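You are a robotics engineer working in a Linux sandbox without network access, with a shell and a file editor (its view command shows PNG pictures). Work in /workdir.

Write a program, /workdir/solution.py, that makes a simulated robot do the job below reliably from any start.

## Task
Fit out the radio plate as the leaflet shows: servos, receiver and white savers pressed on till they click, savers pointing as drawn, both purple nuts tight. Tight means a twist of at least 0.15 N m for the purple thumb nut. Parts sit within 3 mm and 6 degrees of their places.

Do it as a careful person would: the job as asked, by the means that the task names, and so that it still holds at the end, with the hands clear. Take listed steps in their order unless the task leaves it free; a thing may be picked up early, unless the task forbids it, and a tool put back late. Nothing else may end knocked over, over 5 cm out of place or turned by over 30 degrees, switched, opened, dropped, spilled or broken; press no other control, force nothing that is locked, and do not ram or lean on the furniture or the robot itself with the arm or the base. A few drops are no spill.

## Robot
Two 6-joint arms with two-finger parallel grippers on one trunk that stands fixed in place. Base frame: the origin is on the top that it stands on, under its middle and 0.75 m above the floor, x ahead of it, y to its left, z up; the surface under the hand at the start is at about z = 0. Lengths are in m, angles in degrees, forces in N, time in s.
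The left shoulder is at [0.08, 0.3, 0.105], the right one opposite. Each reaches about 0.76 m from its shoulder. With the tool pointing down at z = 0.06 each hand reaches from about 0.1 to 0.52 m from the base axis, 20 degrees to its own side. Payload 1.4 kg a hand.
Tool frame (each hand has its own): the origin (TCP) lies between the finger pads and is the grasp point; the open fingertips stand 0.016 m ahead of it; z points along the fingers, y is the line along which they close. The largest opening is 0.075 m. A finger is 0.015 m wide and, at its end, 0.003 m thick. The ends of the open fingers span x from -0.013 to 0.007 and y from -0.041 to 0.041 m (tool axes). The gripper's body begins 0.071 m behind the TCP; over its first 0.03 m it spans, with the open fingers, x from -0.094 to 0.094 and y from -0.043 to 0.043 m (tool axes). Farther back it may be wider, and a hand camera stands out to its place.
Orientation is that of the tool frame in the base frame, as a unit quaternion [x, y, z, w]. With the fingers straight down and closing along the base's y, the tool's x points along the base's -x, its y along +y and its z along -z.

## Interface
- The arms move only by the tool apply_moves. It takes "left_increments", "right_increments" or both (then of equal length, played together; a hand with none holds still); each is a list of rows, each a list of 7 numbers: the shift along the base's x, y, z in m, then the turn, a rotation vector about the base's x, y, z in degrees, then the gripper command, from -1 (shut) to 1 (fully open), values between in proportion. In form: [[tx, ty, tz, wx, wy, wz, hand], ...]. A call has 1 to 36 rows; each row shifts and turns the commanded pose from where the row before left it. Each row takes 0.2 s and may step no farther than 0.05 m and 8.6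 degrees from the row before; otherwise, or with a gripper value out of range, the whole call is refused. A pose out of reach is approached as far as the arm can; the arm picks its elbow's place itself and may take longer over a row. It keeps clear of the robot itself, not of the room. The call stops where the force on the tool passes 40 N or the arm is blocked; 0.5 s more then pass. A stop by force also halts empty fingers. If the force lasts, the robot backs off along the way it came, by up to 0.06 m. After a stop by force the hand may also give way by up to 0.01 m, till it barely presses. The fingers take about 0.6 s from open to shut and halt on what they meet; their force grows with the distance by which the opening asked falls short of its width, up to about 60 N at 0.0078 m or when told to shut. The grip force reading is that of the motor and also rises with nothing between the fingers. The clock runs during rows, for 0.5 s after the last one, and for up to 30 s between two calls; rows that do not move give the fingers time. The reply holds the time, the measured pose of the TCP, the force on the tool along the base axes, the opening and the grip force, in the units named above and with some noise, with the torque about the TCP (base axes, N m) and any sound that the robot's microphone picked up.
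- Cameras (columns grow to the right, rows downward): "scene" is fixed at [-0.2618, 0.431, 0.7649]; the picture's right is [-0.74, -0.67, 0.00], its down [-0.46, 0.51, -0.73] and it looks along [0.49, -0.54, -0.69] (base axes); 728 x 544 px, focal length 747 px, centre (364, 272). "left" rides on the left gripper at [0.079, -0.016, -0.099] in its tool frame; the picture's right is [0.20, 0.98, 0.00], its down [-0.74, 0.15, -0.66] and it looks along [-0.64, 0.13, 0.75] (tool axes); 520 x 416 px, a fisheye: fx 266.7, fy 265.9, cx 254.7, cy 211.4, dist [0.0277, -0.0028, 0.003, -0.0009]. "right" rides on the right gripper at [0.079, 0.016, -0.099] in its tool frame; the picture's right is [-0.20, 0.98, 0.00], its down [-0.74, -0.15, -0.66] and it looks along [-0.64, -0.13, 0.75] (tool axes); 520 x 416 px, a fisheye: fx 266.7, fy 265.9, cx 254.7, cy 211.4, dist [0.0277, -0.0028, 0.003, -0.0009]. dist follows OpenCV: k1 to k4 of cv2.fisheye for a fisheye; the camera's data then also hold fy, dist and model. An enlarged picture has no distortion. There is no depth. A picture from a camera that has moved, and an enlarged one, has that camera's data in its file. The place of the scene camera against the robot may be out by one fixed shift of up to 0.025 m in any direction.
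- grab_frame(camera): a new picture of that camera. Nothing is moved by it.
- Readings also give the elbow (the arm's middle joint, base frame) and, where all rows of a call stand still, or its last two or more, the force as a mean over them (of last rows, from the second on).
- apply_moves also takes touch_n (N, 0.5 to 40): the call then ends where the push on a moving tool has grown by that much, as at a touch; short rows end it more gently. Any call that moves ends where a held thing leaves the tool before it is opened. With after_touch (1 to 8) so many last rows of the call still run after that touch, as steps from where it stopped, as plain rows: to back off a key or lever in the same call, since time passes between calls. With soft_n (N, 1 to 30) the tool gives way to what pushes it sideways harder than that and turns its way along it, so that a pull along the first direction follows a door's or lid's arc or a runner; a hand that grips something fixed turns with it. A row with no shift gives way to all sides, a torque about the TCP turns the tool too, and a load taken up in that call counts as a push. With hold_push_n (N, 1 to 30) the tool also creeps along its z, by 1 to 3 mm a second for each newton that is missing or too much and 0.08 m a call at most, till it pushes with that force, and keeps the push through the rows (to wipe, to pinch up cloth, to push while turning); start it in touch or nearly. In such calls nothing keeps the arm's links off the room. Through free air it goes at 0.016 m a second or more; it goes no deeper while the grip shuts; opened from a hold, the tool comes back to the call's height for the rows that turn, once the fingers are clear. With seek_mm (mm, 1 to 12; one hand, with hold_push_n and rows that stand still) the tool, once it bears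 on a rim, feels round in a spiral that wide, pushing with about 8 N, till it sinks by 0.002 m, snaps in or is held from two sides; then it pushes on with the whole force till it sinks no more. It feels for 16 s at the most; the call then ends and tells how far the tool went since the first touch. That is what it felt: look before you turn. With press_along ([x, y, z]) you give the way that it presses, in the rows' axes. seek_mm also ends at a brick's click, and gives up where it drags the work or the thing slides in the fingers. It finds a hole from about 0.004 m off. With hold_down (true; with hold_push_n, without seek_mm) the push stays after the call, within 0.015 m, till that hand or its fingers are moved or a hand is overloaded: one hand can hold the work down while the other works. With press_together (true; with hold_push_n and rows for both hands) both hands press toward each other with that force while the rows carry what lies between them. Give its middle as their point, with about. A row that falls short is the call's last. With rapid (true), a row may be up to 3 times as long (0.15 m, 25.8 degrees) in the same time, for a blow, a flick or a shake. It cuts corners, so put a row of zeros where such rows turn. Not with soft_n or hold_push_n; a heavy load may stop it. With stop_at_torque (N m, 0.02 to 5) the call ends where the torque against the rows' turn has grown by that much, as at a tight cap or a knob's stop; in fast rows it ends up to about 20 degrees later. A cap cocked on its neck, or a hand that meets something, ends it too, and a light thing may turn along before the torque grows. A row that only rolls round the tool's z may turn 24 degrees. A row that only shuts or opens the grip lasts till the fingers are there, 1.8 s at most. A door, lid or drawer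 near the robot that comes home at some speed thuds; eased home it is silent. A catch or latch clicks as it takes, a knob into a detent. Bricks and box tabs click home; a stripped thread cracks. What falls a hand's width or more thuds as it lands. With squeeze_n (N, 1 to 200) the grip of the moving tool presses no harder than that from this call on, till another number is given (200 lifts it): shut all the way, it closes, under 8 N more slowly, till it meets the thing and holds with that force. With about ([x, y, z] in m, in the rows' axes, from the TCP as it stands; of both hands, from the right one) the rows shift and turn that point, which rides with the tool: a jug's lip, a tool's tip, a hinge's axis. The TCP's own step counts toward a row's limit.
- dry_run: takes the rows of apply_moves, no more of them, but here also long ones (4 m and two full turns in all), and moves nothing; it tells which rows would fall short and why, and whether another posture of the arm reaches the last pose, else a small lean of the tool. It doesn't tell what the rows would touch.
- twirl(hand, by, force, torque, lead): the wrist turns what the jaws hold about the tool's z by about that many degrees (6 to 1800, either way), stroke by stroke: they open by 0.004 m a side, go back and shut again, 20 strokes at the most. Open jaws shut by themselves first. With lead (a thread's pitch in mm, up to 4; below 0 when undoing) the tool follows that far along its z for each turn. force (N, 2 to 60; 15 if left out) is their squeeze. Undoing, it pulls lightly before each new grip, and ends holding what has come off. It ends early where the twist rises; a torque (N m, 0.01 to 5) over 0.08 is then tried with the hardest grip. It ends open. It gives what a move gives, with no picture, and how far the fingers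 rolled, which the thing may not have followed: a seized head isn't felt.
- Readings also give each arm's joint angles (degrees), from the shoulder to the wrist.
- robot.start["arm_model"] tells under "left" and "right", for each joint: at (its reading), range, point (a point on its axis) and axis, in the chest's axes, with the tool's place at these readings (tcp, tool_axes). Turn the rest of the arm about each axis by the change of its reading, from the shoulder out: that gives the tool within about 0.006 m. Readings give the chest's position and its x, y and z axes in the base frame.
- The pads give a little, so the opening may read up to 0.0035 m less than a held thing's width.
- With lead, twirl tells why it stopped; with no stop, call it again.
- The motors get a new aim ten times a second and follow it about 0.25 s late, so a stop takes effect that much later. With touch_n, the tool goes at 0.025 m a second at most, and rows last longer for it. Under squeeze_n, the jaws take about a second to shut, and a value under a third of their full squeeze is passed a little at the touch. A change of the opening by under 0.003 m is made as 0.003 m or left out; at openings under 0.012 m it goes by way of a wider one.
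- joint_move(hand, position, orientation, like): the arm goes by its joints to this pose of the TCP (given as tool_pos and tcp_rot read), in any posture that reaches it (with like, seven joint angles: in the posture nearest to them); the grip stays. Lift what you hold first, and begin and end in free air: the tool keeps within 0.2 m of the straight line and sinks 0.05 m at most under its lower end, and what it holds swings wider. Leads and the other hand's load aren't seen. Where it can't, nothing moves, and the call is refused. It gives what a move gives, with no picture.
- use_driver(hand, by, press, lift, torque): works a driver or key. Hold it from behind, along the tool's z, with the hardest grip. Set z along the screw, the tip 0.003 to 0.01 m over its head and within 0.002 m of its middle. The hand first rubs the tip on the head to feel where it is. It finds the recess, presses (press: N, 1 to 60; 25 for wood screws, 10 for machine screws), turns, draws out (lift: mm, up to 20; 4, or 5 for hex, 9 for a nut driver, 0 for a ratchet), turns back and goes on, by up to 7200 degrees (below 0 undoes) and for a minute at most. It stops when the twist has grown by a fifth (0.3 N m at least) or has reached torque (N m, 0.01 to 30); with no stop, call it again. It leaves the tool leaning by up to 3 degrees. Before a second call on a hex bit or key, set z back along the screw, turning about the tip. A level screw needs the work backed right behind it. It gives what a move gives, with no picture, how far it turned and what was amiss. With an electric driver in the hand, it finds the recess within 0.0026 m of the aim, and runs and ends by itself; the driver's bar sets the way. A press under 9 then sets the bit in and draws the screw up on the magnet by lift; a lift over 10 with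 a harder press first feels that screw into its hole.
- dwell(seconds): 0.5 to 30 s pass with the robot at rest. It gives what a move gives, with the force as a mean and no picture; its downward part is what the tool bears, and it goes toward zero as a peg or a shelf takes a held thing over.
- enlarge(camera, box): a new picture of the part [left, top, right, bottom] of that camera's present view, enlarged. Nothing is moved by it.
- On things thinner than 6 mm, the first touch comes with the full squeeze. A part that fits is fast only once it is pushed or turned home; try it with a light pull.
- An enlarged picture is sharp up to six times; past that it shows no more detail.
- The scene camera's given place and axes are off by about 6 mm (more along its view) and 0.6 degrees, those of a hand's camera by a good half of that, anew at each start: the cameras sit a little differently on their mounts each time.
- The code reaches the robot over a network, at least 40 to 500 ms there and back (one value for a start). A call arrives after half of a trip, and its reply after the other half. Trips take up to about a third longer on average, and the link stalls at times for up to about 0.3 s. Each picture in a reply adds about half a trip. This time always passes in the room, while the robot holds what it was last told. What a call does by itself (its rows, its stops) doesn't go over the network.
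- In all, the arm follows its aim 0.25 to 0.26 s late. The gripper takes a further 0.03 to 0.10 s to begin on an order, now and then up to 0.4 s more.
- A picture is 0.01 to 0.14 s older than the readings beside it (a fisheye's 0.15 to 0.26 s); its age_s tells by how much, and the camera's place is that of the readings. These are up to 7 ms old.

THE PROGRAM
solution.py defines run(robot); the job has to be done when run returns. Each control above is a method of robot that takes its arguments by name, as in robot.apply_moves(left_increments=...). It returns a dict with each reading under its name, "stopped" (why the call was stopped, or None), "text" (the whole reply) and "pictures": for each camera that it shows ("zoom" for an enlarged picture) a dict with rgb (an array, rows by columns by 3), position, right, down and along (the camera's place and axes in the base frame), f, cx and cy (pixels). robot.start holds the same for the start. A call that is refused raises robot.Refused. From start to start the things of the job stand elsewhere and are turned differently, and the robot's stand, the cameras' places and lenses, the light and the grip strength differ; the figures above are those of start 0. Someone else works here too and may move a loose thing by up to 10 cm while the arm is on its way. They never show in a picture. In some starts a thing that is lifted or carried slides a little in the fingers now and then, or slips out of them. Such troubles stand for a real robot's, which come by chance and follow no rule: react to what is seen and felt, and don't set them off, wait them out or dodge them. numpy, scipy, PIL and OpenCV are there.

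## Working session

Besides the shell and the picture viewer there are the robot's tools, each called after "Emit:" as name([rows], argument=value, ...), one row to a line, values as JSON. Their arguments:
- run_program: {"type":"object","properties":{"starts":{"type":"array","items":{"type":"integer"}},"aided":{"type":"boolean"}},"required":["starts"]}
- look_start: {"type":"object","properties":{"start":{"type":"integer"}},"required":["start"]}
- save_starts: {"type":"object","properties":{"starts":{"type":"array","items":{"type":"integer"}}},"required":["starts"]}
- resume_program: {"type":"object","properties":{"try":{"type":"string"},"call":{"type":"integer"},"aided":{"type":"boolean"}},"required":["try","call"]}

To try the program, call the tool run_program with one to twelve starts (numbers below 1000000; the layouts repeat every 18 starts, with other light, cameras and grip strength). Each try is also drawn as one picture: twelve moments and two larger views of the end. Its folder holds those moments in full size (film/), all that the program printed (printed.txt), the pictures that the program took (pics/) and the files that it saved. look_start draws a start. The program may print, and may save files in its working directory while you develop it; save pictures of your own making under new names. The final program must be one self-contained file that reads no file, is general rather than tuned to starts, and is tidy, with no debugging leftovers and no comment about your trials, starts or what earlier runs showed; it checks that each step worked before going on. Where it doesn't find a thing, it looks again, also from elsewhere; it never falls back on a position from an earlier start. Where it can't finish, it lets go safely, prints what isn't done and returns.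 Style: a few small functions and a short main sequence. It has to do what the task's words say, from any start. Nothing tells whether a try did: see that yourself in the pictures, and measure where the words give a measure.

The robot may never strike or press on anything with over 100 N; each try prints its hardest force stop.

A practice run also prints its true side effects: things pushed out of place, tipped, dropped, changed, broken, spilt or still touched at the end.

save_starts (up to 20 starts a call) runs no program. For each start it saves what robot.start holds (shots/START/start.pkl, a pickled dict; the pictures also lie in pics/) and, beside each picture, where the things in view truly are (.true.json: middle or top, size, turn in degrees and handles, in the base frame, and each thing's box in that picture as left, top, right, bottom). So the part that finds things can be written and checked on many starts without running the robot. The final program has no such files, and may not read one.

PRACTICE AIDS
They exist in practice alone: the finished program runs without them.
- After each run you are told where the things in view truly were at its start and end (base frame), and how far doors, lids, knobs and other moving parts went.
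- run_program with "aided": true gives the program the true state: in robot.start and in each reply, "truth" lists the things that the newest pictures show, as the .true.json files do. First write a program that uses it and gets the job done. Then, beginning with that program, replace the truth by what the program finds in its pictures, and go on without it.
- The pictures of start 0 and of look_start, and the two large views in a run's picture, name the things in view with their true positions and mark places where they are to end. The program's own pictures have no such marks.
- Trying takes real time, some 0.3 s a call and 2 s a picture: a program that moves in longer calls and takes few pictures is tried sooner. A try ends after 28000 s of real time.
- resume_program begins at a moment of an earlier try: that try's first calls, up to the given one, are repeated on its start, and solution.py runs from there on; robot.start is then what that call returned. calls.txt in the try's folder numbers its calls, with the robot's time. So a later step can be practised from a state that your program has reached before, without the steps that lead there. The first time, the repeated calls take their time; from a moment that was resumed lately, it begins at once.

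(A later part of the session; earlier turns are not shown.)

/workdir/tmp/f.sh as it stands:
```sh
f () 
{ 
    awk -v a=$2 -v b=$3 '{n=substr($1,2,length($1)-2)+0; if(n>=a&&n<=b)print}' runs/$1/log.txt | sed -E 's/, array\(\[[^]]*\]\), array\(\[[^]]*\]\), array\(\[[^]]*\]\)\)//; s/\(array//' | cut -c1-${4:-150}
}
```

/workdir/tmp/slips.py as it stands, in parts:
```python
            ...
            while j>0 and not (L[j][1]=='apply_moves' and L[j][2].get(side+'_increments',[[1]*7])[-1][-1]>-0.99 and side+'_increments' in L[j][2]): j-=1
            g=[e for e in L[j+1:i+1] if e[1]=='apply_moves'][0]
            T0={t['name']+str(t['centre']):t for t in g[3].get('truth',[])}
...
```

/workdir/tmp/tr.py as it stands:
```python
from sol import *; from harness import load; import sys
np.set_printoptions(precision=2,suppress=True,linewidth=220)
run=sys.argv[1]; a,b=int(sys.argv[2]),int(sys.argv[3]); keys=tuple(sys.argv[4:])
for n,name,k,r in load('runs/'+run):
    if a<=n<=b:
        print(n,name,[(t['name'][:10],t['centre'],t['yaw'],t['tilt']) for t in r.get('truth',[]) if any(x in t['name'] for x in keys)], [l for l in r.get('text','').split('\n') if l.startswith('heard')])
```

View /workdir/tmp/m.png

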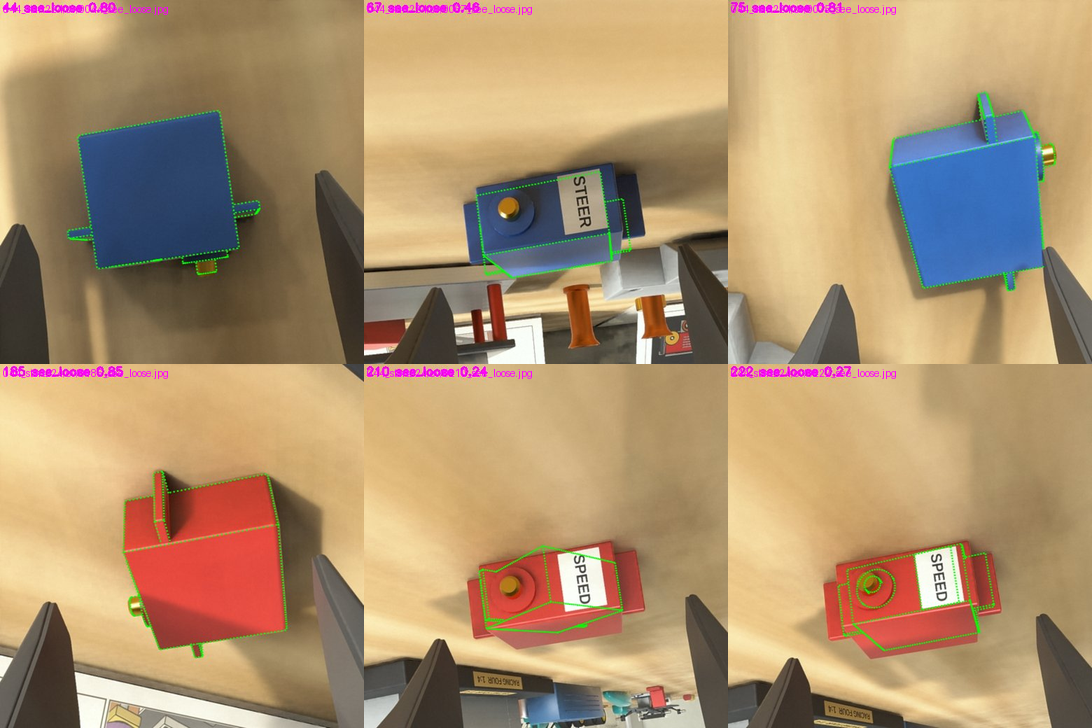

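```bash
cd /workdir && sed -i "s/            g=\[e for e in L\[j+1:i+1\] if e\[1\]=='apply_moves'\]\[0\]/            g=([e for e in L[j+1:i+1] if e[1]=='apply_moves']+[L[i]])[0]/" tmp/slips.py && ./py tmp/slips.py 2>&1 | tail -40 | cut -c1-260; grep -h "SETBACK" runs/03[4-9]*/log.txt runs/04*/log.txt | sed 's/^\[[0-9]*\] //' | sort | uniq -c | sort -rn; cat harness.py | head -60
```

```text
034_start54 124 red servo [0.244, 0.058, 0.022] dt 5.8 moved [-42. -69.  73.] w 0.019 0.0 -> [([0.242, 0.056, 0.01], 90), ([0.242, 0.056, 0.01], 90)]
037_start73 230 orange battery pack [0.304, -0.206, 0.015] dt 2.3 moved [ 1.  0. 32.] w 0.0283 0.0 -> [([0.128, -0.011, 0.105], 89), ([0.126, 0.021, 0.077], 89)]
037_start80 431 orange battery pack [0.357, -0.12, 0.058] dt 2.8 moved [-0. -1. 28.] w 0.0283 0.0 -> [([0.357, -0.119, 0.058], 0), ([0.357, -0.119, 0.058], 0)]
037_start82 285 orange battery pack [0.186, -0.293, 0.015] dt 5.5 moved [54.  6. 75.] w 0.0283 0.0 -> [([0.27, -0.149, 0.111], 90), ([0.27, -0.149, 0.111], 90)]
037_start87 178 red servo [0.228, -0.185, 0.01] dt 6.2 moved [-34. -14.  65.] w 0.053 0.0 -> [([0.357, 0.082, 0.011], 91), ([0.357, 0.081, 0.01], 90)]
038_start73 146 red servo [0.187, -0.216, 0.01] dt 2.2 moved [ 2. -0. 29.] w 0.0528 0.0 -> [([0.318, 0.149, 0.022], 0), ([0.318, 0.149, 0.022], 0)]
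038_start80 431 yellow battery bar [0.357, -0.12, 0.076] dt 0.0 moved [0. 0. 0.] w 0.025 0.025 -> [([0.357, -0.12, 0.076], 0), ([0.357, -0.12, 0.076], 0)]
038_start82 157 red servo [0.161, 0.016, 0.022] dt 5.7 moved [  22. -112.   86.] w 0.019 0.0 -> [([0.199, 0.177, 0.01], 89), ([0.199, 0.177, 0.01], 89)]
038_start82 271 orange battery pack [0.186, -0.294, 0.015] dt 5.6 moved [72. 10. 88.] w 0.0283 0.0 -> [([0.268, -0.152, 0.069], 1), ([0.268, -0.152, 0.069], 1)]
038_start87 220 red servo [0.228, -0.186, 0.01] dt 4.3 moved [30. 42. 80.] w 0.053 0.0 -> [([0.257, -0.177, 0.022], 0), ([0.257, -0.177, 0.022], 0)]
038_start97 347 yellow battery bar [0.2, -0.145, 0.076] dt 0.0 moved [0. 0. 0.] w 0.0249 0.0249 -> [([0.2, -0.145, 0.076], 0), ([0.2, -0.145, 0.076], 0)]
041_start220 193 red servo [0.164, 0.021, 0.022] dt 1.8 moved [ 0.  1. 28.] w 0.0192 0.0 -> [([0.176, 0.053, 0.01], 90), ([0.176, 0.053, 0.01], 90)]
041_start220 357 yellow battery bar [0.275, -0.138, 0.076] dt 0.0 moved [0. 0. 0.] w 0.0249 0.0249 -> [([0.275, -0.138, 0.076], 0), ([0.275, -0.138, 0.076], 0)]
041_start225 74 blue servo [0.2, -0.038, 0.022] dt 5.5 moved [ 84. -44.  55.] w 0.0191 0.0 -> [([0.229, -0.039, 0.01], 90), ([0.229, -0.039, 0.01], 90)]
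041_start231 438 purple thumb nut [0.436, -0.003, 0.008] dt 301.1 moved [ -71. -178.   97.] w 0.0239 0.0 -> [([0.159, -0.086, 0.035], 1), ([0.402, -0.345, 0.008], 0)]
044_start221 148 blue servo [0.338, 0.065, 0.01] dt 5.9 moved [-5. -4. 56.] w 0.0529 0.0 -> [([0.356, -0.008, 0.013], 91), ([0.357, -0.008, 0.01], 90)]
044_start221 331 orange battery pack [0.259, 0.005, 0.015] dt 6.2 moved [ 86. -71. 182.] w 0.0281 0.0 -> [([0.425, -0.189, 0.071], 2), ([0.425, -0.189, 0.07], 2)]
044_start231 414 purple thumb nut [0.437, -0.003, 0.008] dt 341.0 moved [ -68. -190.   95.] w 0.0239 0.0 -> [([0.255, -0.148, 0.179], 19), ([0.402, -0.345, 0.008], 0)]
     64 SETBACK it does not lie as it did
     53 SETBACK a move was cut short
     16 SETBACK it is not to be found
     13 SETBACK it does not go home
     11 SETBACK the grasp missed
     11 SETBACK it is not in the fingers as it should be
      9 SETBACK the plate is not where it was
      8 SETBACK the plate is not to be seen
      7 SETBACK something is in the way
      2 SETBACK it does not lie in its place
      2 SETBACK it does not go in
      1 SETBACK out of reach
      1 SETBACK it has not clicked
import pickle,os,time,numpy as np
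class Log:
    """Proxy that records every call (without the pixels) in log.pkl."""
    def __init__(s,robot):
        s._r=robot; s.start=robot.start; s.Refused=robot.Refused; s.n=0; s.f=open('log.pkl','wb'); s._w('start',{},robot.start)
    def _w(s,name,k,r):
        r=dict(r); r['pictures']={c:{a:b for a,b in p.items() if a!='rgb'} for c,p in r.get('pictures',{}).items()}
        pickle.dump((s.n,name,k,r),s.f); s.f.flush()
    def note(s,tag,**k):
        pickle.dump((s.n,'note:'+tag,k,{}),s.f); s.f.flush()
    def __getattr__(s,name):
        def call(**k):
            r=getattr(s._r,name)(**k); s.n+=1; s._w(name,k,r); return r
        return call
def load(d):
    out=[]
    with open(d+'/log.pkl','rb') as f:
        while True:
            try: out.append(pickle.load(f))
            except EOFError: return out
def pics(d):
    """call number -> picture dict with rgb, for calls that took a picture"""
    from PIL import Image
    import glob
    files=sorted(f for f in glob.glob(d+'/pics/*.png') if not os.path.basename(f).startswith('000_'))
    L=[e for e in load(d) if e[1] in('enlarge','grab_frame')]
    out={}
    for e,f in zip(L,files):
        p=dict(next(iter(e[3]['pictures'].values()))); p['file']=f; p['camera']=e[2]['camera']; out[e[0]]=p
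    return out
def rgb(p):
    from PIL import Image
    p=dict(p); p['rgb']=np.array(Image.open(p['file']).convert('RGB')); return p
```

```bash
cd /workdir && . tmp/f.sh; f 044_start221 325 400 170 | grep -v -E "see_plate" | head -60;  ./py tmp/tr.py 044_start221 330 375 orange radio| cut -c1-200 | awk 'NR%4==1'; f 038_start82 268 330 170 | grep -v -E "see_plate" | head -40
```

```text
[325] loose orange battery 0.69 0.69 [ 0. -0.  0.  0. -0. -0.]
[325] see_loose score 0.69/183 [261.3   9.8  17.3] 1.3s
[327] lower 0.5450390927397089
[330] see_held score 0.74/126 [-1.   0.  -1.  -0.1  0.2  0.1] 1.3s
[331]   >> apply_moves stopped in row 7 (right hand): the held thing left the tool; the commanded pose is now the measured one
[332] SETBACK a move was cut short
[339] identify orange battery [261.3   9.8  17.3] 0.06/183
[340] identify orange battery [357.7 -31.4  10. ] 0.75/183
[340] identify score 0.75/183 orange battery 2.3s
[340] PLAN orange battery right 0 [0. 0.] None
[342] loose orange battery 0.69 0.69 [-0. -0. -0. -0.  0. -0.]
[342] see_loose score 0.69/180 [354.8 -29.3  16.2] 1.3s
[344] lower -0.682108297687431
[347] see_held score 0.72/136 [ 0.4 -0.3  1.8  0.3  0.4 -0.1] 1.2s
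[349] see_held score 0.81/138 [ 0.4  0.4 -0.5 -0.7  0.6 -0.3] 1.8s
[350] OFF orange b [-17.8  -6.4  52.2  -0.7   1.3   0.1] F [-0.2, 0.4, -3.8] de 0.0
[354] see_held score 0.81/136 [ 0.2  0.2 -0.2 -0.4  0.  -0.3] 1.3s
[355] OFF orange b [-0.5 -2.8 13.3  0.2  0.5  0.1] F [0.1, -2.0, 1.4] de 0.0
[357] see_held score 0.81/134 [-0.1  0.1  0.1 -0.2  0.  -0.1] 1.3s
[358] OFF orange b [ 0.1  0.4 11.7 -0.   0.1 -0.1] F [0.7, -0.7, 0.8] de 0.0
[360] see_held score 0.77/107 [-0.1 -0.   0.1  0.1  0.7  0.2] 1.3s
[361] OFF orange b [-0.2 -0.2  1.9 -0.2 -0.1 -0.3] F [0.5, -0.2, 0.3] de 0.0
[363] press 4 [-0.2 -0.1 -0.3 -0.3 -0.1  0.1] [-0.8, 0.4, 3.9]
[364] see_held score 0.77/76 [-1.1 -0.2  1.1 -0.3 -1.4 -0.4] 1.6s
[365] OFF orange b [ 0.2  1.1 -0.8 -0.   0.1  0.3] F [-0.8, 0.4, 3.9] de 0.0
[369] placed [-1.2 -1.9  2.2  0.5  2.3 -0. ] 1.6572660658462146
[369] see_placed score 0.73/336  3.4s
[369] CHECKPOINT 5
[369] STEP 6 t 946.2
[370] PLAN yellow bar right 0 [0. 0.] None
[372] loose yellow bar 0.73 0.30 [-0.7 -2.3  1.7  0.5  0.5  4.7]
[372] see_loose score 0.73/267 [ 270.2 -322.2    1.6] 1.4s
[374] lower -1.1919524531641517
[377] see_held score 0.72/196 [ 0.1 -0.2  0.1  0.9 -0.7 -0.4] 1.4s
[379] see_held score 0.74/194 [ 0.  -0.1 -0.2 -0.5 -0.  -0.1] 1.7s
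[380] OFF yellow b [ 0.4 -1.4 31.9  0.8 -0.9  0.2] F [-5.3, -1.6, -2.9] de 0.0
[385] see_held score 0.74/195 [ 0.1 -0.  -0.1  0.1  0.1  0.1] 1.8s
[386] OFF yellow b [-0.8  0.4 21.1  0.2  0.4 -0.3] F [-0.6, 0.3, 1.4] de 0.0
[389] see_held score 0.74/194 [ 0.1  0.  -0.2 -0.3  0.2 -0. ] 1.4s
[390] OFF yellow b [ 0.3  0.1 21.9  0.1 -0.6  0.1] F [0.8, -1.1, 2.6] de 0.0
[392] see_held score 0.75/180 [-0.4 -0.1  0.9  0.1 -0.6 -0. ] 2.2s
[393] OFF yellow b [ 0.  -0.5 10.9 -0.5 -0.6  0.1] F [-0.2, -0.8, 2.2] de 0.0
[395] press 4 [ 0.2  0.1 -0.2  0.  -0.  -0.1] [0.4, -1.6, 4.9]
[396] see_held score 0.76/166 [ 0.4 -0.1 -0.8  0.5  0.5  0.3] 2.1s
[397] OFF yellow b [-0.3  0.2 -0.4 -0.2 -0.3 -0.1] F [0.4, -1.6, 4.9] de 0.0
330 enlarge [('radio plat', [0.36, -0.177, 0.045], -7.0, 0), ('orange bat', [0.258, 0.005, 0.039], 75.0, 1)] []
334 joint_move [('radio plat', [0.36, -0.177, 0.045], -7.0, 0), ('orange bat', [0.351, -0.033, 0.015], 51.0, 0)] []
338 grab_frame [('radio plat', [0.36, -0.177, 0.045], -7.0, 0), ('orange bat', [0.351, -0.033, 0.015], 51.0, 0)] []
342 enlarge [('radio plat', [0.36, -0.177, 0.045], -7.0, 0), ('orange bat', [0.351, -0.033, 0.015], 51.0, 0), ('radio plat', [0.589, -0.105, 0.133], -90.0, 0)] []
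346 apply_moves [('radio plat', [0.36, -0.177, 0.045], -7.0, 0), ('orange bat', [0.351, -0.034, 0.038], 51.0, 1), ('radio plat', [0.589, -0.105, 0.133], -90.0, 0)] []
350 enlarge [('radio plat', [0.36, -0.177, 0.045], -7.0, 0), ('orange bat', [0.407, -0.191, 0.11], 173.0, 1), ('radio plat', [0.589, -0.105, 0.133], -90.0, 0)] []
354 enlarge [('radio plat', [0.36, -0.177, 0.045], -7.0, 0), ('orange bat', [0.425, -0.189, 0.071], 172.0, 2), ('radio plat', [0.589, -0.105, 0.133], -90.0, 0)] []
358 enlarge [('radio plat', [0.36, -0.177, 0.045], -7.0, 0), ('orange bat', [0.426, -0.186, 0.069], 172.0, 2), ('radio plat', [0.589, -0.105, 0.133], -90.0, 0)] []
362 apply_moves [('radio plat', [0.36, -0.177, 0.045], -7.0, 0), ('orange bat', [0.425, -0.186, 0.058], 172.0, 2), ('radio plat', [0.589, -0.105, 0.133], -90.0, 0)] []
366 apply_moves [('radio plat', [0.36, -0.177, 0.045], -7.0, 0), ('orange bat', [0.426, -0.186, 0.058], 172.0, 0), ('radio plat', [0.589, -0.105, 0.133], -90.0, 0)] []
370 grab_frame [('radio plat', [0.36, -0.177, 0.045], -7.0, 0), ('orange bat', [0.426, -0.186, 0.058], 172.0, 0), ('radio plat', [0.589, -0.105, 0.133], -90.0, 0)] []
374 apply_moves [('radio plat', [0.36, -0.177, 0.045], -7.0, 0), ('orange bat', [0.426, -0.186, 0.058], 172.0, 0)] []
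[270] see_held score 0.84/134 [-0.5 -0.1 -1.2 -0.1 -0.1  0. ] 2.0s
[271]   >> apply_moves stopped in row 6 (right hand): the held thing left the tool; the commanded pose is now the measured one
[272] SETBACK a move was cut short
[279] identify orange battery [ 187.1 -295.5   14.4] 0.12/183
[280] identify orange battery [ 242.3 -295.8   10. ] 0.67/183
[280] identify score 0.67/183 orange battery 2.7s
[280] PLAN orange battery right 0 [0. 0.] None
[282] loose orange battery 0.83 0.83 [-0. -0.  0. -0.  0.  0.]
[282] see_loose score 0.83/183 [ 240.4 -294.1   14. ] 0.9s
[287] see_held score 0.82/134 [ 0.6 -0.2 -0.6 -0.1  0.2 -0.4] 1.9s
[289] see_held score 0.82/135 [-0.3 -0.   3.   0.4 -3.2  0.4] 1.1s
[290] OFF orange b [ 1.2  0.  53.2  2.9 -0.5 -0.5] F [0.6, -0.9, 0.9] de 0.0
[295] see_held score 0.74/130 [ 0.3  0.1 -0.2 -0.1  0.2 -0. ] 1.3s
[296] OFF orange b [-1.7 -0.9 11.  -0.2  0.7  0.1] F [-0.6, -0.4, 1.1] de 0.0
[299] see_held score 0.73/130 [-0.2 -0.1  0.2  0.3 -0.1  0.2] 1.0s
[300] OFF orange b [ 0.4  0.5 12.5  0.2 -0.4 -0.1] F [0.0, -0.1, 1.1] de 0.0
[302] see_held score 0.72/109 [ 1.1  0.1 -1.  -0.   0.8 -0.2] 1.8s
[303] OFF orange b [ 0.2 -0.4  4.2 -0.6 -0.4  0.2] F [0.8, 0.1, 1.5] de 0.0
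[305] press 4 [-0.  -0.2 -0.2 -0.2 -0.1 -0. ] [-1.6, -0.4, 5.3]
[306] see_held score 0.79/102 [-0.5 -0.   0.4  0.3 -0.3  0.1] 1.1s
[307] OFF orange b [-0.2 -0.9  0.7 -0.8 -0.9 -0. ] F [-1.6, -0.4, 5.3] de 0.0
[311] placed [-0.1 -0.9  0.4 -0.4 -0.9  0.1] 0.762210444401095
[311] see_placed score 0.81/147  3.8s
[311] CHECKPOINT 5
[311] STEP 6 t 670.0
[312] PLAN yellow bar right 0 [0. 0.] None
[314] loose yellow bar 0.75 0.75 [-0. -0.  0.  0. -0.  0.]
[314] see_loose score 0.75/267 [ 288.1 -329.9    4.8] 1.9s
[320] see_held score 0.76/195 [-1.4 -0.2  0.1 -0.1 -0.9 -0.4] 1.6s
[322] see_held score 0.71/195 [ 1.   0.3 -1.4 -0.3  0.7  0.1] 1.4s
[323] OFF yellow b [ 0.1 -2.  30.4 -0.9  0.6 -0.4] F [-0.1, 0.0, 1.1] de 0.0
[326] see_held score 0.75/195 [ 0.1  0.1 -0.4 -0.3  0.7  0. ] 2.4s
[327] OFF yellow b [-0.3 -1.3 20.6 -0.9  0.5  0. ] F [1.7, -0.4, 2.0] de 0.0
[330] see_held score 0.73/195 [-0.1  0.  -0.1 -0.3  0.5  0.1] 1.6s
```

```bash
cd /workdir && cat tmp/nuth.py; ./py tmp/nuth.py purple purple 88 044 041 038 2>&1 | cut -c1-200 | head -120
```

```text
from sol import *; from harness import load; import sys,pickle,glob,re
np.set_printoptions(precision=1,suppress=True,linewidth=220)
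key,name_,z0=sys.argv[1],sys.argv[2],float(sys.argv[3])
for d in sorted(sum((glob.glob('runs/%s_start*'%r) for r in sys.argv[4:]),[])):
    if not glob.glob(d+'/ck_1.pkl'): continue
    b=pickle.load(open(d+'/ck_1.pkl','rb')); offs={}; side=None
    for l in open(d+'/log.txt'):
        m=re.match(r'\[(\d+)\] PLAN \S+ \S+ (\S+)',l)
        if m: side=m[2]
        m=re.match(r'\[(\d+)\] OFF %s\S* \S* ?\[(.*?)\] F \[.*, (\S+)\] de (\S+)'%key,l)
        if m: offs[int(m[1])]=(np.array(m[2].split(),float),float(m[3]),float(m[4]),side)
    last={}; prev=None; out=[]; tr=None
    for n,name,k,r in load(d):
        for s in ('left','right'):
            if s+'_tool_pos' in r: last[s]=r[s+'_tool_pos'][2]*1e3
        if n in offs:
            o,F,de,side=offs[n]; zs=[t['centre'][2]*1e3-z0 for t in r.get('truth',[]) if t['name'].startswith(name_) and t['centre'][2]>.03]
            if prev is not None and n-prev[0]==3 and prev[1][2]-o[2]>1 and o[2]<prev[1][2]-1 and (F>2.8 or prev[1][2]-o[2]>5) and prev[1][2]<z0 and prev[3] and zs:
                out.append('cam %.1f dr %.1f true %s F %.0f'%(o[2],prev[1][2]-prev[2]+last[side],'%.0f'%max(zs),F))
            prev=(n,o,last[side],True)
    print(d[5:],' | '.join(out))
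038_start73 cam 5.1 dr 5.0 true 4 F 6 | cam 5.6 dr 5.7 true 4 F 6
038_start80 cam 5.6 dr 5.5 true 4 F 6 | cam 5.2 dr 5.1 true 4 F 5
038_start82 cam 4.9 dr 4.7 true 4 F 6 | cam 6.1 dr 5.8 true 4 F 6
038_start85 cam 4.3 dr 4.2 true 4 F 3 | cam 6.2 dr 5.9 true 4 F 6
038_start86 cam 5.1 dr 5.0 true 4 F 5 | cam 11.2 dr 11.2 true 10 F 11 | cam 4.3 dr 4.0 true 4 F 6
038_start87 cam 6.2 dr 5.8 true 4 F 4 | cam 5.9 dr 5.8 true 4 F 6
038_start90 cam 6.0 dr 5.7 true 4 F 6 | cam 5.1 dr 5.3 true 4 F 4
038_start93 cam 7.2 dr 5.8 true 4 F 7 | cam 8.8 dr 8.6 true 4 F 8 | cam 8.7 dr 7.8 true 4 F 9 | cam 9.1 dr 8.4 true 4 F 10 | cam 8.9 dr 8.4 true 4 F 9 | cam 4.6 dr 4.1 true 4 F 5 | cam 5.2 dr 5.2 true
038_start94 cam 5.6 dr 5.2 true 4 F 5 | cam 6.1 dr 6.4 true 4 F 8
038_start96 cam 5.1 dr 4.5 true 4 F 4 | cam 4.6 dr 5.9 true 4 F 6
038_start97 cam 5.5 dr 4.7 true 4 F 5 | cam 4.7 dr 5.7 true 4 F 6
038_start99 cam 5.3 dr 5.2 true 4 F 6 | cam 5.7 dr 5.3 true 4 F 4
041_start206 cam 5.4 dr 4.7 true 4 F 6 | cam 4.8 dr 5.0 true 4 F 7
041_start208 cam 5.1 dr 5.2 true 4 F 6 | cam 4.5 dr 5.1 true 4 F 2
041_start209 cam 4.7 dr 4.5 true 4 F 6 | cam 5.8 dr 4.9 true 4 F 7
041_start214 cam 6.0 dr 6.6 true 4 F 4 | cam 5.3 dr 5.4 true 4 F 6
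041_start219 cam 6.2 dr 6.1 true 4 F 6 | cam 5.6 dr 5.7 true 4 F 4
041_start220 cam 4.5 dr 4.7 true 4 F 6 | cam 5.3 dr 5.3 true 4 F 7
041_start221 cam 4.6 dr 4.5 true 4 F 5 | cam 4.6 dr 4.8 true 4 F 4
041_start223 cam 5.6 dr 5.4 true 4 F 7 | cam 6.1 dr 5.8 true 4 F 6
041_start224 cam 4.5 dr 4.5 true 4 F 5 | cam 5.1 dr 4.7 true 4 F 5
041_start225 cam 6.5 dr 6.2 true 4 F 8 | cam 5.4 dr 5.0 true 4 F 5
041_start229 cam 4.9 dr 5.1 true 4 F 5 | cam 6.4 dr 5.3 true 4 F 6
041_start231 cam 7.3 dr 6.1 true 4 F 7 | cam 8.4 dr 7.5 true 4 F 10 | cam 8.6 dr 7.4 true 4 F 10 | cam 9.2 dr 8.5 true 4 F 9 | cam 7.1 dr 6.8 true 4 F 8 | cam 8.2 dr 7.3 true 4 F 10 | cam 5.2 dr 4.1 t
044_start219 cam 5.6 dr 5.3 true 4 F 7 | cam 5.6 dr 5.7 true 4 F 3
044_start221 cam 6.9 dr 7.2 true 6 F 1 | cam 6.2 dr 6.9 true 4 F 4 | cam 5.1 dr 4.8 true 4 F 5
044_start224 cam 6.5 dr 5.1 true 4 F 5 | cam 7.0 dr 5.7 true 4 F 6
044_start231 cam 7.4 dr 6.9 true 4 F 7 | cam 9.4 dr 9.0 true 4 F 12 | cam 6.0 dr 7.2 true 4 F 7 | cam 6.0 dr 6.0 true 4 F 7
044_start234 cam 5.6 dr 6.1 true 4 F 7 | cam 5.5 dr 5.5 true 4 F 8
044_start235 cam 5.5 dr 4.5 true 4 F 4 | cam 6.4 dr 5.8 true 4 F 6
044_start237 cam 6.1 dr 6.0 true 4 F 5 | cam 5.5 dr 5.8 true 4 F 3
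044_start239 cam 5.0 dr 4.9 true 4 F 5 | cam 5.9 dr 5.4 true 4 F 7
044_start245 cam 4.4 dr 4.3 true 4 F 4 | cam 5.2 dr 4.9 true 4 F 4
044_start246 cam 5.9 dr 5.6 true 4 F 7 | cam 5.2 dr 5.0 true 4 F 6
044_start247 cam 4.8 dr 4.4 true 4 F 5 | cam 6.6 dr 5.7 true 4 F 9 | cam 5.3 dr 4.2 true 4 F 7
044_start251 cam 5.0 dr 4.9 true 4 F 4 | cam 4.8 dr 4.7 true 4 F 5
```

```bash
cd /workdir && . tmp/f.sh; f 044_start224 590 645 190 | grep -v -E "see_plate" | head -60;  ./py tmp/tr.py 044_start224 612 636 purple radio| cut -c1-250; sed -n 615,630p runs/044_start224/calls.txt | cut -c1-150
```

```text
[590] OFF purple n [ 0.7  0.8 13.7  0.2 -0.1  0.1] F [2.0, -0.5, 1.5] de 0.0
[592] see_held score 0.61/145 [ 0.1  0.  -0.1 -0.1  0.1 -0. ] 1.3s
[593] OFF purple n [-0.1  0.  12.7 -0.1  0.2  0.2] F [0.1, -0.6, 2.3] de 0.0
[595] see_held score 0.59/145 [-0.2 -0.1  0.2 -0.  -0.  -0.2] 1.3s
[596] OFF purple n [-1.1  0.3  6.5 -0.6 -1.2  0.1] F [1.2, -0.3, 5.1] de 0.0
[604] see_held score 0.61/145 [ 0.  -0.  -0.   0.4 -0.6 -0.1] 1.4s
[605] OFF purple n [ 1.4 -0.5 12.9  0.6  0.7  0.2] F [0.0, -0.5, 3.6] de -3.0
[612] see_held score 0.61/145 [-0.1 -0.1  0.2  0.2  0.  -0.1] 1.1s
[613] OFF purple n [ 1.   0.2 12.8 -0.4 -0.1  0.2] F [-0.2, -1.5, 2.6] de -3.0
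[619] see_held score 0.63/131 [ 0.2 -0.  -0.2  0.2  0.5 -0.1] 1.4s
[620] OFF purple n [-0.6 -0.5 10.  -0.6  0.4  0.2] F [0.8, -0.8, 1.7] de -3.0
[622] see_held score 0.62/145 [-0.5 -0.   0.4 -0.  -0.9 -0.2] 1.3s
[623] OFF purple n [-0.9 -1.   7.  -0.2  0.2 -0.3] F [-0.4, 0.0, 6.4] de -3.0
[630] SETBACK something is in the way
[635] SETBACK a move was cut short
[640] SETBACK a move was cut short
[645] SETBACK a move was cut short
612 enlarge [('radio plat', [0.348, -0.185, 0.045], 82.0, 0), ('purple thu', [0.364, -0.588, 0.008], -172.0, 0), ('purple thu', [0.321, -0.112, 0.098], 28.0, 0)] []
613 enlarge [('radio plat', [0.348, -0.185, 0.045], 82.0, 0), ('purple thu', [0.364, -0.588, 0.008], -172.0, 0), ('purple thu', [0.321, -0.112, 0.098], 28.0, 0)] []
614 apply_moves [('radio plat', [0.348, -0.185, 0.045], 82.0, 0), ('purple thu', [0.364, -0.588, 0.008], -172.0, 0), ('purple thu', [0.321, -0.114, 0.096], 28.0, 0)] []
615 apply_moves [('radio plat', [0.348, -0.185, 0.045], 82.0, 0), ('purple thu', [0.364, -0.588, 0.008], -172.0, 0), ('purple thu', [0.32, -0.113, 0.098], 28.0, 0)] []
616 apply_moves [('radio plat', [0.348, -0.185, 0.045], 82.0, 0), ('purple thu', [0.364, -0.588, 0.008], -172.0, 0), ('purple thu', [0.321, -0.113, 0.098], 28.0, 0)] []
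617 apply_moves [('radio plat', [0.348, -0.185, 0.045], 82.0, 0), ('purple thu', [0.364, -0.588, 0.008], -172.0, 0), ('purple thu', [0.321, -0.113, 0.098], 28.0, 0)] []
618 apply_moves [('radio plat', [0.348, -0.185, 0.045], 82.0, 0), ('purple thu', [0.364, -0.588, 0.008], -172.0, 0), ('purple thu', [0.321, -0.114, 0.096], 28.0, 0)] []
619 enlarge [('radio plat', [0.348, -0.185, 0.045], 82.0, 0), ('purple thu', [0.364, -0.588, 0.008], -172.0, 0), ('purple thu', [0.321, -0.114, 0.095], 28.0, 1)] []
620 enlarge [('radio plat', [0.348, -0.185, 0.045], 82.0, 0), ('purple thu', [0.364, -0.588, 0.008], -172.0, 0), ('purple thu', [0.321, -0.114, 0.095], 28.0, 1)] []
621 apply_moves [('radio plat', [0.347, -0.185, 0.045], 82.0, 0), ('purple thu', [0.364, -0.588, 0.008], -172.0, 0), ('purple thu', [0.322, -0.115, 0.092], 26.0, 0)] []
622 enlarge [('radio plat', [0.347, -0.185, 0.045], 82.0, 0), ('purple thu', [0.364, -0.588, 0.008], -172.0, 0), ('purple thu', [0.322, -0.115, 0.092], 26.0, 0)] []
623 enlarge [('radio plat', [0.347, -0.185, 0.045], 82.0, 0), ('purple thu', [0.364, -0.588, 0.008], -172.0, 0), ('purple thu', [0.322, -0.115, 0.092], 26.0, 0)] []
624 apply_moves [('radio plat', [0.347, -0.185, 0.045], 82.0, 0), ('purple thu', [0.364, -0.588, 0.008], -172.0, 0), ('purple thu', [0.322, -0.115, 0.092], 26.0, 0)] []
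625 apply_moves [('radio plat', [0.345, -0.186, 0.046], 84.0, 1), ('purple thu', [0.364, -0.588, 0.008], -172.0, 0), ('purple thu', [0.318, -0.117, 0.094], 25.0, 1)] []
626 apply_moves [('radio plat', [0.345, -0.186, 0.046], 84.0, 1), ('purple thu', [0.364, -0.588, 0.008], -172.0, 0), ('purple thu', [0.317, -0.117, 0.094], 25.0, 1)] []
627 apply_moves [('radio plat', [0.345, -0.186, 0.046], 84.0, 1), ('purple thu', [0.364, -0.588, 0.008], -172.0, 0), ('purple thu', [0.317, -0.117, 0.094], 24.0, 1)] []
628 apply_moves [('radio plat', [0.344, -0.186, 0.046], 85.0, 2), ('purple thu', [0.364, -0.588, 0.008], -172.0, 0), ('purple thu', [0.316, -0.118, 0.094], 24.0, 2)] []
629 apply_moves [('radio plat', [0.344, -0.186, 0.046], 85.0, 2), ('purple thu', [0.364, -0.588, 0.008], -172.0, 0), ('purple thu', [0.316, -0.118, 0.094], 24.0, 2)] []
630 apply_moves [('radio plat', [0.343, -0.187, 0.047], 86.0, 2), ('purple thu', [0.364, -0.588, 0.008], -172.0, 0), ('purple thu', [0.315, -0.118, 0.095], 24.0, 2)] []
631 joint_move [('radio plat', [0.343, -0.187, 0.047], 86.0, 2), ('purple thu', [0.364, -0.588, 0.008], -172.0, 0), ('purple thu', [0.315, -0.118, 0.095], 23.0, 2)] []
632 apply_moves [('radio plat', [0.336, -0.184, 0.055], 91.0, 9), ('purple thu', [0.364, -0.588, 0.008], -172.0, 0), ('purple thu', [0.307, -0.121, 0.109], 22.0, 9)] []
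633 apply_moves [('radio plat', [0.336, -0.184, 0.055], 92.0, 9), ('purple thu', [0.364, -0.588, 0.008], -172.0, 0), ('purple thu', [0.307, -0.121, 0.109], 22.0, 9)] []
634 apply_moves [('radio plat', [0.29, -0.312, 0.098], -17.0, 35), ('purple thu', [0.364, -0.588, 0.008], -172.0, 0), ('purple thu', [0.323, -0.297, 0.178], -112.0, 35)] []
635 apply_moves [('radio plat', [0.263, -0.113, 0.058], 58.0, 17), ('purple thu', [0.364, -0.588, 0.008], -172.0, 0), ('purple thu', [0.258, -0.031, 0.091], -29.0, 17)] []
636 joint_move [('radio plat', [0.264, -0.113, 0.056], 60.0, 14), ('purple thu', [0.364, -0.588, 0.008], -172.0, 0), ('purple thu', [0.259, -0.032, 0.091], -29.0, 14)] []
615 1241.4 s apply_moves
616 1244.3 s apply_moves
617 1247.2 s apply_moves
618 1250.1 s apply_moves
619 1250.3 s enlarge
620 1250.7 s enlarge
621 1253.2 s apply_moves
622 1253.4 s enlarge
623 1253.8 s enlarge
624 1256.1 s apply_moves
625 1259.0 s apply_moves
626 1262.0 s apply_moves
627 1264.9 s apply_moves
628 1267.8 s apply_moves
629 1270.8 s apply_moves
630 1273.8 s apply_moves
```

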